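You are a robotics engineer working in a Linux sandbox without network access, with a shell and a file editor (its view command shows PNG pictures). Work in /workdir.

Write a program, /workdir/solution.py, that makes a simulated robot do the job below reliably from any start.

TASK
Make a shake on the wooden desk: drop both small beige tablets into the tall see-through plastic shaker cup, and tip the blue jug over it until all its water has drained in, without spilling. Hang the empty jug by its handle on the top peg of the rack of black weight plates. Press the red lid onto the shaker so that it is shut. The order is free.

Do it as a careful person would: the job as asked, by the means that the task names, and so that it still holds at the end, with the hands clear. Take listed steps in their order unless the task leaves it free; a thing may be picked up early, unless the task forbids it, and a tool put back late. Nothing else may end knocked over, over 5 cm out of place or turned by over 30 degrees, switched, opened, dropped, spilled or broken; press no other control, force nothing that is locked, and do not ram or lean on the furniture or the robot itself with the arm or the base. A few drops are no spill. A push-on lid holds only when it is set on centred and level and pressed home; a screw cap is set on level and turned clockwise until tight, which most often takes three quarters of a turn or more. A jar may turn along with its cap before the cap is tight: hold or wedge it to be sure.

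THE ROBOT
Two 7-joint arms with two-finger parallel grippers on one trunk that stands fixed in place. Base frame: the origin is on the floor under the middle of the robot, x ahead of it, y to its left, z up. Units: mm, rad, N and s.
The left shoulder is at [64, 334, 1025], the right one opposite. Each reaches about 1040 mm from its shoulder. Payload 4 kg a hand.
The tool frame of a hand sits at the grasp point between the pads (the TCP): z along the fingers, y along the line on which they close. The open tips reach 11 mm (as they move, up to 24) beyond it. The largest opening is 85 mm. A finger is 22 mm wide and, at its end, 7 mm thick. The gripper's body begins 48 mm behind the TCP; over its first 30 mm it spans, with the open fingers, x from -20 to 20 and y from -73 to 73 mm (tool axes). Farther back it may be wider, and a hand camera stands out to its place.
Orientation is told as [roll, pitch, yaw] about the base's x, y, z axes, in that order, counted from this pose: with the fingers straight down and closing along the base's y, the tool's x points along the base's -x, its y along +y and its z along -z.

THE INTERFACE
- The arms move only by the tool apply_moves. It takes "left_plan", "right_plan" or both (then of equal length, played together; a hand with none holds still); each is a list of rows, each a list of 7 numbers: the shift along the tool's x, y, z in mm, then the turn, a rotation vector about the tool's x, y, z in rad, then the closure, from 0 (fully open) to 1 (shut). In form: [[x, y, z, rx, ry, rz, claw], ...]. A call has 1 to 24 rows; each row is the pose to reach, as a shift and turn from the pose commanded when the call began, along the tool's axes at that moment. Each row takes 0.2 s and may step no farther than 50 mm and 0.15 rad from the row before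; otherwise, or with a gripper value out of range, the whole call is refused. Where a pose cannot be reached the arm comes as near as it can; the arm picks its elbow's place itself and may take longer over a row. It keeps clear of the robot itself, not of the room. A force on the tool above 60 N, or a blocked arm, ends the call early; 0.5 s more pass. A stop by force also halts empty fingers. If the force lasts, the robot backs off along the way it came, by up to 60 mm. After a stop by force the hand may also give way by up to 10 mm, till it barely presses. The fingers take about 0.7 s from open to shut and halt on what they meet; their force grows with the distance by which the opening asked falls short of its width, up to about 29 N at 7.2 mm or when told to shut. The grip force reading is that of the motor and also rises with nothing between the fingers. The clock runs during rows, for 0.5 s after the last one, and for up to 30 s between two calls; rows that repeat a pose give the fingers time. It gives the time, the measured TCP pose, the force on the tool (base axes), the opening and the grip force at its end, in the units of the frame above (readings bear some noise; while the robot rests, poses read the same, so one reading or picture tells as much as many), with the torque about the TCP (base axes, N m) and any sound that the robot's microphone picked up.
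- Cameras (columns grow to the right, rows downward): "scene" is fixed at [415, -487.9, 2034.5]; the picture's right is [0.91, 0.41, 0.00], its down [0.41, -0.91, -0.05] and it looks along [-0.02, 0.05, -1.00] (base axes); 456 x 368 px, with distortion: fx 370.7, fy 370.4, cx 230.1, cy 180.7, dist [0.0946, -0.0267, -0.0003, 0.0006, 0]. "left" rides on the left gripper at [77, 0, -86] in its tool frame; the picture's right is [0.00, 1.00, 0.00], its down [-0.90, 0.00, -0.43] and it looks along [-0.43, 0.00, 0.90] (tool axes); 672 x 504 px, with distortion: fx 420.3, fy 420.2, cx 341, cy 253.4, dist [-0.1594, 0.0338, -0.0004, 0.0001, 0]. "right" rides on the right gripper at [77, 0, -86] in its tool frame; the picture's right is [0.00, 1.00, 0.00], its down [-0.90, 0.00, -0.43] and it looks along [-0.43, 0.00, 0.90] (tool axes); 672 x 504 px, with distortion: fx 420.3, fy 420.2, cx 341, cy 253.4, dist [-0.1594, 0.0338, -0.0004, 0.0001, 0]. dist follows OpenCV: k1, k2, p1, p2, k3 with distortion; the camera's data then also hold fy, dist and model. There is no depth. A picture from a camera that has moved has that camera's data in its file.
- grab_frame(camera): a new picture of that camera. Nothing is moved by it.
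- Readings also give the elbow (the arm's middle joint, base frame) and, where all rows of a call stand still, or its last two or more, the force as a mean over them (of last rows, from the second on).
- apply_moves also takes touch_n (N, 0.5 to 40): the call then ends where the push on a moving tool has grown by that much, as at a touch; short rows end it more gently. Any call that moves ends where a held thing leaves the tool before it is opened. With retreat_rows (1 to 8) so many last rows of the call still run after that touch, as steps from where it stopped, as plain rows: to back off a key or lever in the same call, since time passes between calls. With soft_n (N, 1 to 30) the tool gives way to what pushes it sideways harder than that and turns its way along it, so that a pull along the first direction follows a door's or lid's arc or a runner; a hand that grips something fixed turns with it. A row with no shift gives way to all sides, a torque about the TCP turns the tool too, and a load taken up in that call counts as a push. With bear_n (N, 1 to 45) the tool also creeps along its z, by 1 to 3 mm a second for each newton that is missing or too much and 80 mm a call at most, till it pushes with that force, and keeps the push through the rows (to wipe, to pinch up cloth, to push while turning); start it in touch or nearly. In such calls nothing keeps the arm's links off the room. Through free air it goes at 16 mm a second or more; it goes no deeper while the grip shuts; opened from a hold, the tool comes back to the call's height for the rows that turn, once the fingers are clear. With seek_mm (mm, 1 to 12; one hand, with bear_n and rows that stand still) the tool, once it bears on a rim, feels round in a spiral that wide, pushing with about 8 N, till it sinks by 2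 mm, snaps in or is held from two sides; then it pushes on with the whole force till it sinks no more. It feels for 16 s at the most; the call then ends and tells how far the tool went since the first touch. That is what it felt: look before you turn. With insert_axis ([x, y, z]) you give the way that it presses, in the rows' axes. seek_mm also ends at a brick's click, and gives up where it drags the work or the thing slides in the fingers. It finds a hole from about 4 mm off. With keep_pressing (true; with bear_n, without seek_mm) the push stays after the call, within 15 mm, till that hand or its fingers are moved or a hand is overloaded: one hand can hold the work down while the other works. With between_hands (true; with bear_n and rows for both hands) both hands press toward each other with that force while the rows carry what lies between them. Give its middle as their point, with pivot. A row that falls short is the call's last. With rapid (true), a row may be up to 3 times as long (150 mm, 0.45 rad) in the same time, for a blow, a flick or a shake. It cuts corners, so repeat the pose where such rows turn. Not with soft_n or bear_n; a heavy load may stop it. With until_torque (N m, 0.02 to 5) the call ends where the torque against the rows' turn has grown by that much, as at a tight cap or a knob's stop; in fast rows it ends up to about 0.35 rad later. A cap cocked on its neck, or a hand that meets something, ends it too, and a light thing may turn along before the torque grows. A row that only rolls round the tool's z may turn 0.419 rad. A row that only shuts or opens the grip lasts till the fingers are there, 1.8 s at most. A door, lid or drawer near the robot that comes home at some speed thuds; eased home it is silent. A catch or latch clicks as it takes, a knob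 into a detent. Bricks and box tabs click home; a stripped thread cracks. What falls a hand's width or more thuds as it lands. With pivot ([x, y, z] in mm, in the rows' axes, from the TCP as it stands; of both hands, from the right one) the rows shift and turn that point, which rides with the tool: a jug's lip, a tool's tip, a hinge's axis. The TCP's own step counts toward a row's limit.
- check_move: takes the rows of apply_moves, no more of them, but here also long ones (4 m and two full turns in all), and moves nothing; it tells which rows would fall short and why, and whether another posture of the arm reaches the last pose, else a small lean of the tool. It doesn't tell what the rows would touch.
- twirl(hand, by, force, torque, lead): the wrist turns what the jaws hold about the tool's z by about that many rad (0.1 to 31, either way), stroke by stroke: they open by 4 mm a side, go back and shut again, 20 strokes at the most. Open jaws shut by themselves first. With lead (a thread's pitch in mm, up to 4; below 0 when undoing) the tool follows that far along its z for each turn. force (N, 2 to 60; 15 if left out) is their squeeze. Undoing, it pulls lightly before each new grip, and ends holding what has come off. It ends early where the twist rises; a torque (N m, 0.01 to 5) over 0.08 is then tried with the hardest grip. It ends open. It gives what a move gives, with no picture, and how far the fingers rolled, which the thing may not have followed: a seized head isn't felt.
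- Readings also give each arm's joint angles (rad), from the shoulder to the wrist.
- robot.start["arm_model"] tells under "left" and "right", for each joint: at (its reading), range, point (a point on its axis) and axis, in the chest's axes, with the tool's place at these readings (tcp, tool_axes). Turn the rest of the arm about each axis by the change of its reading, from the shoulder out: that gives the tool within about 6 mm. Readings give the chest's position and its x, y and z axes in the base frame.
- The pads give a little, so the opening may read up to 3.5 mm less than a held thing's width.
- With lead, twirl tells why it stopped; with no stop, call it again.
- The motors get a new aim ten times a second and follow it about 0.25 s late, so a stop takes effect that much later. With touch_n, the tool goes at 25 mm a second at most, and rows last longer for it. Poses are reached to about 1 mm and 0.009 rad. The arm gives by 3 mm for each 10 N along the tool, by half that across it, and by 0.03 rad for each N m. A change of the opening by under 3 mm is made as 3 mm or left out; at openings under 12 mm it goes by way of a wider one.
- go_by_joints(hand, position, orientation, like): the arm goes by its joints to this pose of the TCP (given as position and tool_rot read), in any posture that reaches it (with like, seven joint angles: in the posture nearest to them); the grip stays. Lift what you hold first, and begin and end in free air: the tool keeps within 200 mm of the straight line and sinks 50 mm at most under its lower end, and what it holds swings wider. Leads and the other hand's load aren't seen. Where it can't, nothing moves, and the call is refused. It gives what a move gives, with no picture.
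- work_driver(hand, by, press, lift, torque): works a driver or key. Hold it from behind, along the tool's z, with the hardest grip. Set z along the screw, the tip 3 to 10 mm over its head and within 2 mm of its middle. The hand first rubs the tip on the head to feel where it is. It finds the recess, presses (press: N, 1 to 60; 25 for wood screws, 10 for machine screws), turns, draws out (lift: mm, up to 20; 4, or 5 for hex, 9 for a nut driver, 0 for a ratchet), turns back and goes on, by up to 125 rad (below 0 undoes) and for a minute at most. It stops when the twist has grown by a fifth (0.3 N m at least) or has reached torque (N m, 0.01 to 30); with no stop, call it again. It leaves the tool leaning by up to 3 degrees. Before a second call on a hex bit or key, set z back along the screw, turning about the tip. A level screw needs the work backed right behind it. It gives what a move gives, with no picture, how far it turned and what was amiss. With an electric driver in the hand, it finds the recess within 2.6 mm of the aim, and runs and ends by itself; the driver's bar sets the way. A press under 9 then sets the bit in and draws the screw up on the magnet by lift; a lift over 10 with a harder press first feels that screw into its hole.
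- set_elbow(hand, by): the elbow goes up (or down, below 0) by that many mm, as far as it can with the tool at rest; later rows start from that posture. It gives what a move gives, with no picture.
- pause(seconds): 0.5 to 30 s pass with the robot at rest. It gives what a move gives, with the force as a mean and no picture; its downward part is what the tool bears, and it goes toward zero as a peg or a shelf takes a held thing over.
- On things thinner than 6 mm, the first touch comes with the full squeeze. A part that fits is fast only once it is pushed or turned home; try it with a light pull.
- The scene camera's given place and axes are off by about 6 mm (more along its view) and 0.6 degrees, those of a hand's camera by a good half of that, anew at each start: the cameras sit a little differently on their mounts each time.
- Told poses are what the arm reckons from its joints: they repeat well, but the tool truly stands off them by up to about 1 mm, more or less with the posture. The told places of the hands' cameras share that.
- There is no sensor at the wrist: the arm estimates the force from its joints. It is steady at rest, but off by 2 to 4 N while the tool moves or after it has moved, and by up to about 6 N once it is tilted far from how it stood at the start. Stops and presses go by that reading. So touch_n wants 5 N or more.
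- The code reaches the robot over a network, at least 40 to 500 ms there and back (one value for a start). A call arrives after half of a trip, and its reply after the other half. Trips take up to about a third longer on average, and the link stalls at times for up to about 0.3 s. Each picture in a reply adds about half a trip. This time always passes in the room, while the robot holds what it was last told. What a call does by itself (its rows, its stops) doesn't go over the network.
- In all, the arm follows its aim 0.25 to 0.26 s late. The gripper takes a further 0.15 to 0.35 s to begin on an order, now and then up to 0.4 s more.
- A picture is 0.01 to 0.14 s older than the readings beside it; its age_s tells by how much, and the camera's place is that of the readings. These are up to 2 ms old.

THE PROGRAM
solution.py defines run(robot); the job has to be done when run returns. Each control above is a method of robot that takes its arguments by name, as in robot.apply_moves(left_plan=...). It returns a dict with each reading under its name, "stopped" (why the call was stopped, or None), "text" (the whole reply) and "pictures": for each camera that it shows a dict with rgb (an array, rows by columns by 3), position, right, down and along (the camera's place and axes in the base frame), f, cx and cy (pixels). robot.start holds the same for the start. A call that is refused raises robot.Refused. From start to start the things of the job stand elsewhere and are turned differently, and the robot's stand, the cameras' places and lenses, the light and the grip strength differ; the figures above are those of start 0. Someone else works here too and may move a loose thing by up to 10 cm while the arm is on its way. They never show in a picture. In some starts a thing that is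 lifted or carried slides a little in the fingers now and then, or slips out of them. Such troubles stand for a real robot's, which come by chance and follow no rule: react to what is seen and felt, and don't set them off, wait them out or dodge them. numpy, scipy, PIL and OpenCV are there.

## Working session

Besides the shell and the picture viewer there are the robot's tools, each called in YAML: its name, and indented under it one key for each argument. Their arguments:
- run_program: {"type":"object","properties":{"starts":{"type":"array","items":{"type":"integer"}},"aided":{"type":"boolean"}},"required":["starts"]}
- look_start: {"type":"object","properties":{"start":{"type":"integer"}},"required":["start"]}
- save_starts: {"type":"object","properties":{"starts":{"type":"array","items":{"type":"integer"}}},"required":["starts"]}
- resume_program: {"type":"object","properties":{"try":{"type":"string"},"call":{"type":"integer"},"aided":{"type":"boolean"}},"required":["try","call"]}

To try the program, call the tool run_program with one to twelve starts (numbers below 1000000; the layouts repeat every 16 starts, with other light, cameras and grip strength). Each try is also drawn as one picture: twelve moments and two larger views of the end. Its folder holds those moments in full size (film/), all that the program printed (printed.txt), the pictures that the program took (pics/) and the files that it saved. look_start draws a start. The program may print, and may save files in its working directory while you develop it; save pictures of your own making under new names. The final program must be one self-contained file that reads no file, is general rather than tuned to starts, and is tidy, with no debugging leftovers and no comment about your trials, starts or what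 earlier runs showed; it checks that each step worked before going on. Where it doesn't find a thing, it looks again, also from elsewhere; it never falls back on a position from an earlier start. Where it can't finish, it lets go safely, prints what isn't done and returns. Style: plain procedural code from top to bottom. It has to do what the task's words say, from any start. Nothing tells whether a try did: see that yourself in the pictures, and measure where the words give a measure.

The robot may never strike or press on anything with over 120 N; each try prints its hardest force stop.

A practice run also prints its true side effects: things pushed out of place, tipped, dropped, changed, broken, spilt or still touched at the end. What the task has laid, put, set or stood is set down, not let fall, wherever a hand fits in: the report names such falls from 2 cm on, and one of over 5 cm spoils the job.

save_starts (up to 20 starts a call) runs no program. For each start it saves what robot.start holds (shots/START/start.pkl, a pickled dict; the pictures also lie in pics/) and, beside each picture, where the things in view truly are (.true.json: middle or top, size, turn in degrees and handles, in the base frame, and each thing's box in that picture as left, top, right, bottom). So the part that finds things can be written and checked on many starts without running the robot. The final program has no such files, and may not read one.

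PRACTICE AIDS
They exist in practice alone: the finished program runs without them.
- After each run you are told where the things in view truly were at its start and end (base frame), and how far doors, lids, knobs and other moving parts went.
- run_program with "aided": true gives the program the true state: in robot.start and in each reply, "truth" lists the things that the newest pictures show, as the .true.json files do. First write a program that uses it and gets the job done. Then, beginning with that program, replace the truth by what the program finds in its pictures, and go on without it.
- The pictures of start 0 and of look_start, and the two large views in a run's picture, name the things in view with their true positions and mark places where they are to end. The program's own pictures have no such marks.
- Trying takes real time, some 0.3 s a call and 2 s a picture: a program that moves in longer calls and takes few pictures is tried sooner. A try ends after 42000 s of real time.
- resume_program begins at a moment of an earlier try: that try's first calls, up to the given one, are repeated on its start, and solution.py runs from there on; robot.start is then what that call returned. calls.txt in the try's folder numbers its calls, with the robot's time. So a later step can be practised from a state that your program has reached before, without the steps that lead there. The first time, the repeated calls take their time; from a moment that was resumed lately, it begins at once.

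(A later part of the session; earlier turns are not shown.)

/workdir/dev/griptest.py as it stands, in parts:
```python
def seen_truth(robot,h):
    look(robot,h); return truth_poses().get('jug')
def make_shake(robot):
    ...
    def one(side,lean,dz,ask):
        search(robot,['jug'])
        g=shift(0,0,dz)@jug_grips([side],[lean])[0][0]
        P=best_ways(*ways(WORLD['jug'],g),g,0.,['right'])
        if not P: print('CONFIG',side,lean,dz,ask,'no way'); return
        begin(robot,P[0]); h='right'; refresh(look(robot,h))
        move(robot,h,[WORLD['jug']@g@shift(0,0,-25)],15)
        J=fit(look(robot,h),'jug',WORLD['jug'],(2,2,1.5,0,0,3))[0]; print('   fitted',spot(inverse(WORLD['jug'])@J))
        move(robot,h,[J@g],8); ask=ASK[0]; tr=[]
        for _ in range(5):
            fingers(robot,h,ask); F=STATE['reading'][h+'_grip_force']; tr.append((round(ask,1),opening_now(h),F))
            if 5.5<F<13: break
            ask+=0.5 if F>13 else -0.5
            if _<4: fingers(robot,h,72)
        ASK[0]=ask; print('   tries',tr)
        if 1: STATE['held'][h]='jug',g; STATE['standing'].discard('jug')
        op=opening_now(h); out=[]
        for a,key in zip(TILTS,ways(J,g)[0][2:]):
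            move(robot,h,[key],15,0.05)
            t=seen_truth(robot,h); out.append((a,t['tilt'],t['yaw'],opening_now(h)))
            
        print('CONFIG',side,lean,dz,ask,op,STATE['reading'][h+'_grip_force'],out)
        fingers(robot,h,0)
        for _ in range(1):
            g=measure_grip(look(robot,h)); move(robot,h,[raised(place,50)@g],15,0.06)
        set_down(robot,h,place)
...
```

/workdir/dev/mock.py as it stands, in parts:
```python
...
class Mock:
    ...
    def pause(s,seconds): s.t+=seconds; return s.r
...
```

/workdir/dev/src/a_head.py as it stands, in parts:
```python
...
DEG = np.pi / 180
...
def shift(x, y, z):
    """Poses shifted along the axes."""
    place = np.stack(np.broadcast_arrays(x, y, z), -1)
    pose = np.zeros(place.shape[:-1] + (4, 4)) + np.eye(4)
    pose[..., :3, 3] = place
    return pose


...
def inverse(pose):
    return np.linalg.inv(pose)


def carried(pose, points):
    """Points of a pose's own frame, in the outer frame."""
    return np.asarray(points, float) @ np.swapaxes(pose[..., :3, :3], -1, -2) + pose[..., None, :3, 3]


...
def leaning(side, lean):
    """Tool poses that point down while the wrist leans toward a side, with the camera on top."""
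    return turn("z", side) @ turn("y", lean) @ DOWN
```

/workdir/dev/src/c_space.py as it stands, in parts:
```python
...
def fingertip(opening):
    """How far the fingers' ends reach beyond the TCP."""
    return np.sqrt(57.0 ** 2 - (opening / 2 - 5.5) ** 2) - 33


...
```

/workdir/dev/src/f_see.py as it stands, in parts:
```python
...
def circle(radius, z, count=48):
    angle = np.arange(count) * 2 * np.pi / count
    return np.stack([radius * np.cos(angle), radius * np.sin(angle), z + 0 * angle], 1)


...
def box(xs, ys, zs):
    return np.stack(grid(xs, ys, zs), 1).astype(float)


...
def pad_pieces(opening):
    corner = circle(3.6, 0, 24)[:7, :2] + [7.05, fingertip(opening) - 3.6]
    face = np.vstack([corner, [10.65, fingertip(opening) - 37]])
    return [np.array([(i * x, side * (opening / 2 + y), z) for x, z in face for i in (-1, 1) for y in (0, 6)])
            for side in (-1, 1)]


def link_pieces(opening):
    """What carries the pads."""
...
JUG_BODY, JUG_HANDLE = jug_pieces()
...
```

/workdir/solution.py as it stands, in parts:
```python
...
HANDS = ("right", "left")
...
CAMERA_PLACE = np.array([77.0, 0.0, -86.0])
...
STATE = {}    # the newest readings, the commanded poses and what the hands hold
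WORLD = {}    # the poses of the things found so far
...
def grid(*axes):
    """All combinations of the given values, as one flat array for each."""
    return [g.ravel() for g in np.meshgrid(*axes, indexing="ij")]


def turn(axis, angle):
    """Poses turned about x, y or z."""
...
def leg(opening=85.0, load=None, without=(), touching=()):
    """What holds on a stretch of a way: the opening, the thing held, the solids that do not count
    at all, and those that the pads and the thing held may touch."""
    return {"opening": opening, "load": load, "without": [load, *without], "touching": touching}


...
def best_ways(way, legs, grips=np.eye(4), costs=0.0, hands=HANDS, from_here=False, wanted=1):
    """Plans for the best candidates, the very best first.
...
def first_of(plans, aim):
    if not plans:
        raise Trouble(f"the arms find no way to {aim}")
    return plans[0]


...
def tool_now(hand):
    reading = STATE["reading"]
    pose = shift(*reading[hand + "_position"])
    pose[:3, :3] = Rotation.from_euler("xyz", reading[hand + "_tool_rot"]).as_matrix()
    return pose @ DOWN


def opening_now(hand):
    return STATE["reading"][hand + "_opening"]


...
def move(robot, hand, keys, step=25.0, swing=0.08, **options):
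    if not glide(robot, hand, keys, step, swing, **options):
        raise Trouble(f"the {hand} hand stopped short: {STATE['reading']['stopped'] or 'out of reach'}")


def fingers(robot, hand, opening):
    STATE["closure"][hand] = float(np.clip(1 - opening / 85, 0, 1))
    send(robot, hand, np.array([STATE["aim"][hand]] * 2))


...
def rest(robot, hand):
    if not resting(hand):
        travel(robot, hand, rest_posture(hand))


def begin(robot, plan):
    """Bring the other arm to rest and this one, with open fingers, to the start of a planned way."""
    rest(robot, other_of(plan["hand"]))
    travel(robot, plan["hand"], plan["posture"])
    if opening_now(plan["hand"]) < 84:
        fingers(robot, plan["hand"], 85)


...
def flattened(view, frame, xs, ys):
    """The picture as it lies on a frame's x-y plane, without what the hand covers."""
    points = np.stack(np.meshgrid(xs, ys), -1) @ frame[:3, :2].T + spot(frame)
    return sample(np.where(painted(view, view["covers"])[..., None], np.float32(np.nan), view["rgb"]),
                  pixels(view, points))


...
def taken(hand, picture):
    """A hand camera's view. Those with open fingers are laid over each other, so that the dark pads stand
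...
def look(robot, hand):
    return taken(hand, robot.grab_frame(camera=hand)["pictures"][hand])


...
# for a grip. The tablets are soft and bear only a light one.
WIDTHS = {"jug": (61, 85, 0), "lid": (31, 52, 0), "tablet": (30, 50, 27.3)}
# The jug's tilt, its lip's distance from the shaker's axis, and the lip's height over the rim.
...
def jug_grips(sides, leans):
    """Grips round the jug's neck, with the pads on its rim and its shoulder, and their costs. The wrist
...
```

run_program:
  starts: [2]
  aided: true

```text
start 2: the program ran to its end; ended at 946 s after 599 calls; force stops 0; side effects: none; picture: runs/019_start2/film.png
truly, at the start (base frame, mm): whey tablet middle [351.0, -668.0, 788.0], turned 46.0 degrees; shaker top [241.0, -709.0, 788.0], turned 167.0 degrees; whey tablet middle [625.0, -737.0, 788.0], turned -77.0 degrees; milk jug middle [427.0, -682.0, 830.0], turned -95.0 degrees; shaker cup middle [241.0, -709.0, 855.0], turned 167.0 degrees; plate tree top peg top [585.0, -120.0, 1132.0], turned -90.0 degrees; weight plate middle [627.0, -120.0, 1117.0], turned -90.0 degrees; weight plate middle [653.0, -120.0, 1117.0], turned -90.0 degrees; weight plate middle [618.0, -120.0, 897.0], turned -90.0 degrees; weight plate middle [650.0, -120.0, 897.0], turned -90.0 degrees
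truly, at the end (base frame, mm): whey tablet middle [351.0, -668.0, 788.0], turned 46.0 degrees; shaker top [241.0, -709.0, 788.0], turned 167.0 degrees; milk jug middle [430.0, -725.0, 830.0], turned 20.0 degrees; shaker cup middle [241.0, -709.0, 855.0], turned 167.0 degrees; plate tree top peg top [585.0, -120.0, 1132.0], turned -90.0 degrees; shaker lid middle [220.0, -860.0, 796.0], turned 0.0 degrees; model castle wall middle [520.0, -1030.0, 870.0], turned -180.0 degrees; fifty pence coin middle [124.0, -710.0, 785.0], turned 0.0 degrees; two pence coin middle [112.0, -743.0, 785.0], turned -150.0 degrees; coin dish middle [100.0, -720.0, 787.0], turned 0.0 degrees; pound coin middle [89.0, -696.0, 785.0], turned 70.0 degrees; ten pence coin middle [77.0, -732.0, 785.0], turned 140.0 degrees; spray booth middle [520.0, -1063.0, 944.0], turned 180.0 degrees
truly, parts that move: spray booth lamp switch slides from 0 (shut) to 16 (open) mm: 0 at the start, 0 to 0 on the way, 0 at the end; spray booth fan switch slides from 0 (shut) to 16 (open) mm: 0 at the start, 0 to 0 on the way, 0 at the end; coin counter zero button slides from 0 (shut) to 2 (open) mm: -0 at the start, -0 to -0 on the way, -0 at the end
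sk[-360.1  -91.2   87.2] op72.0/0.0 F[ 3.  -0.4  1.2] slack0.85  
#583 921.8 apply r rows2  desk[-360.1  -91.2   87.3] op62.4/4.2 F[ 3.  -0.6  1.4] slack0.85  
   tries [(61.0, 62.4, 2.9), (60.5, 62.4, 20.0), (61.0, 62.4, 4.2), (60.5, 62.4, 19.7), (61.0, 62.4, 4.2)]
#584 923.6 apply r rows6  desk[-360.   -91.1  127.2] op61.6/32.9 F[ 2.7  0.9 -2.9] slack0.79  
#585 look right 0.88 [ 0.7 -1.8  1.8] ('jug', [430.0, -725.0, 868.0], 20.0, 2)
#586 928.1 apply r rows18  desk[-378.2  -98.1  120.4] op61.6/32.6 F[ 1.8 -0.1  0.3] slack0.83  
#587 look right 0.88 [ 0.7 -1.8  1.8] ('jug', [433.0, -724.0, 882.0], 20.0, 40)
CONFIG 20 45 0 60.5 62.4 32.6 [(0, 2, 20.0, 61.6), (42, 40, 20.0, 61.6)]
#588 929.3 apply r rows2  desk[-377.9  -98.   120.8] op61.6/32.5 F[1.6 0.3 0.3] slack0.83  
#589 look right 0.88 [ 0.7 -1.8  1.8] ('jug', [433.0, -724.0, 882.0], 20.0, 40)
    grip change [-1.9 -0.1  0.8] [-0.1 -0.4  0. ] tilt 42.3 [0.8]
#590 933.3 apply r rows16  desk[-359.7  -89.3  139.3] op61.6/32.7 F[ 2.1  0.1 -2.3] slack0.76  
  -- set_down ['right'] t=933
#591 934.9 apply r rows5  desk[-359.5  -89.4  124.1] op61.6/32.5 F[ 3.2 -0.2 -1.7] slack0.78  
#592 look right 0.88 [ 0.7 -1.8  1.8] ('jug', [430.0, -723.0, 865.0], 20.0, 3)
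    grip change [-0. -0.  0.] [-0.1 -0.1  0. ] tilt 0.3 [0.75]
#593 936.8 apply r rows5  desk[-359.8  -89.7  108.9] op61.6/32.6 F[ 3.8 -0.5 -1.5] slack0.81  
#594 look right 0.88 [ 0.7 -1.8  1.8] ('jug', [430.0, -724.0, 849.0], 20.0, 3)
    grip change [-0.  0. -0.] [-0.1 -0.   0. ] tilt 0.4 [0.75]
#595 939.0 apply r rows7 touch desk[-360.1  -89.8   94.8] op61.6/32.5 F[ 3.4  0.  -1.6] slack0.83  
#596 941.6 apply r rows15 touch desk[-359.3  -89.3   90.2] op61.6/32.5 F[ 2.6  0.  -0.7] slack0.84 stopped in row 10 (right hand): the force on the tool changed by as much as was asked; the commanded pose now  
#597 943.2 apply r rows2  desk[-359.4  -89.3   90.2] op85.3/0.1 F[ 2.2 -0.3  0.2] slack0.85  
#598 946.2 apply r rows12  desk[-313.6  -49.6  149.1] op85.3/0.0 F[1.  0.2 0.8] slack0.62  
#599 look right 0.88 [ 0.7 -1.8  1.8] 
    seen: cup [-533.8  -69.3] err[0.2 1.7] moved0.0 | jug [-362.6  -92.9] err[-0.2  0.4 -0.2] moved3.9 | lid [-555.9 -221.7] err[-0.9  0.3] moved0.4 | tablet 1 [-425.   -30.8] err[-1.  -0.8] moved0.8   scores [0.97, 0.85, 0.96]
not done: dropping the first tablet in
not done: dropping the second tablet in
not done: pouring the water in
not done: hanging the jug up
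not done: pressing the lid on
END [] t=946 calls 599 pics 158 cpu 49
```

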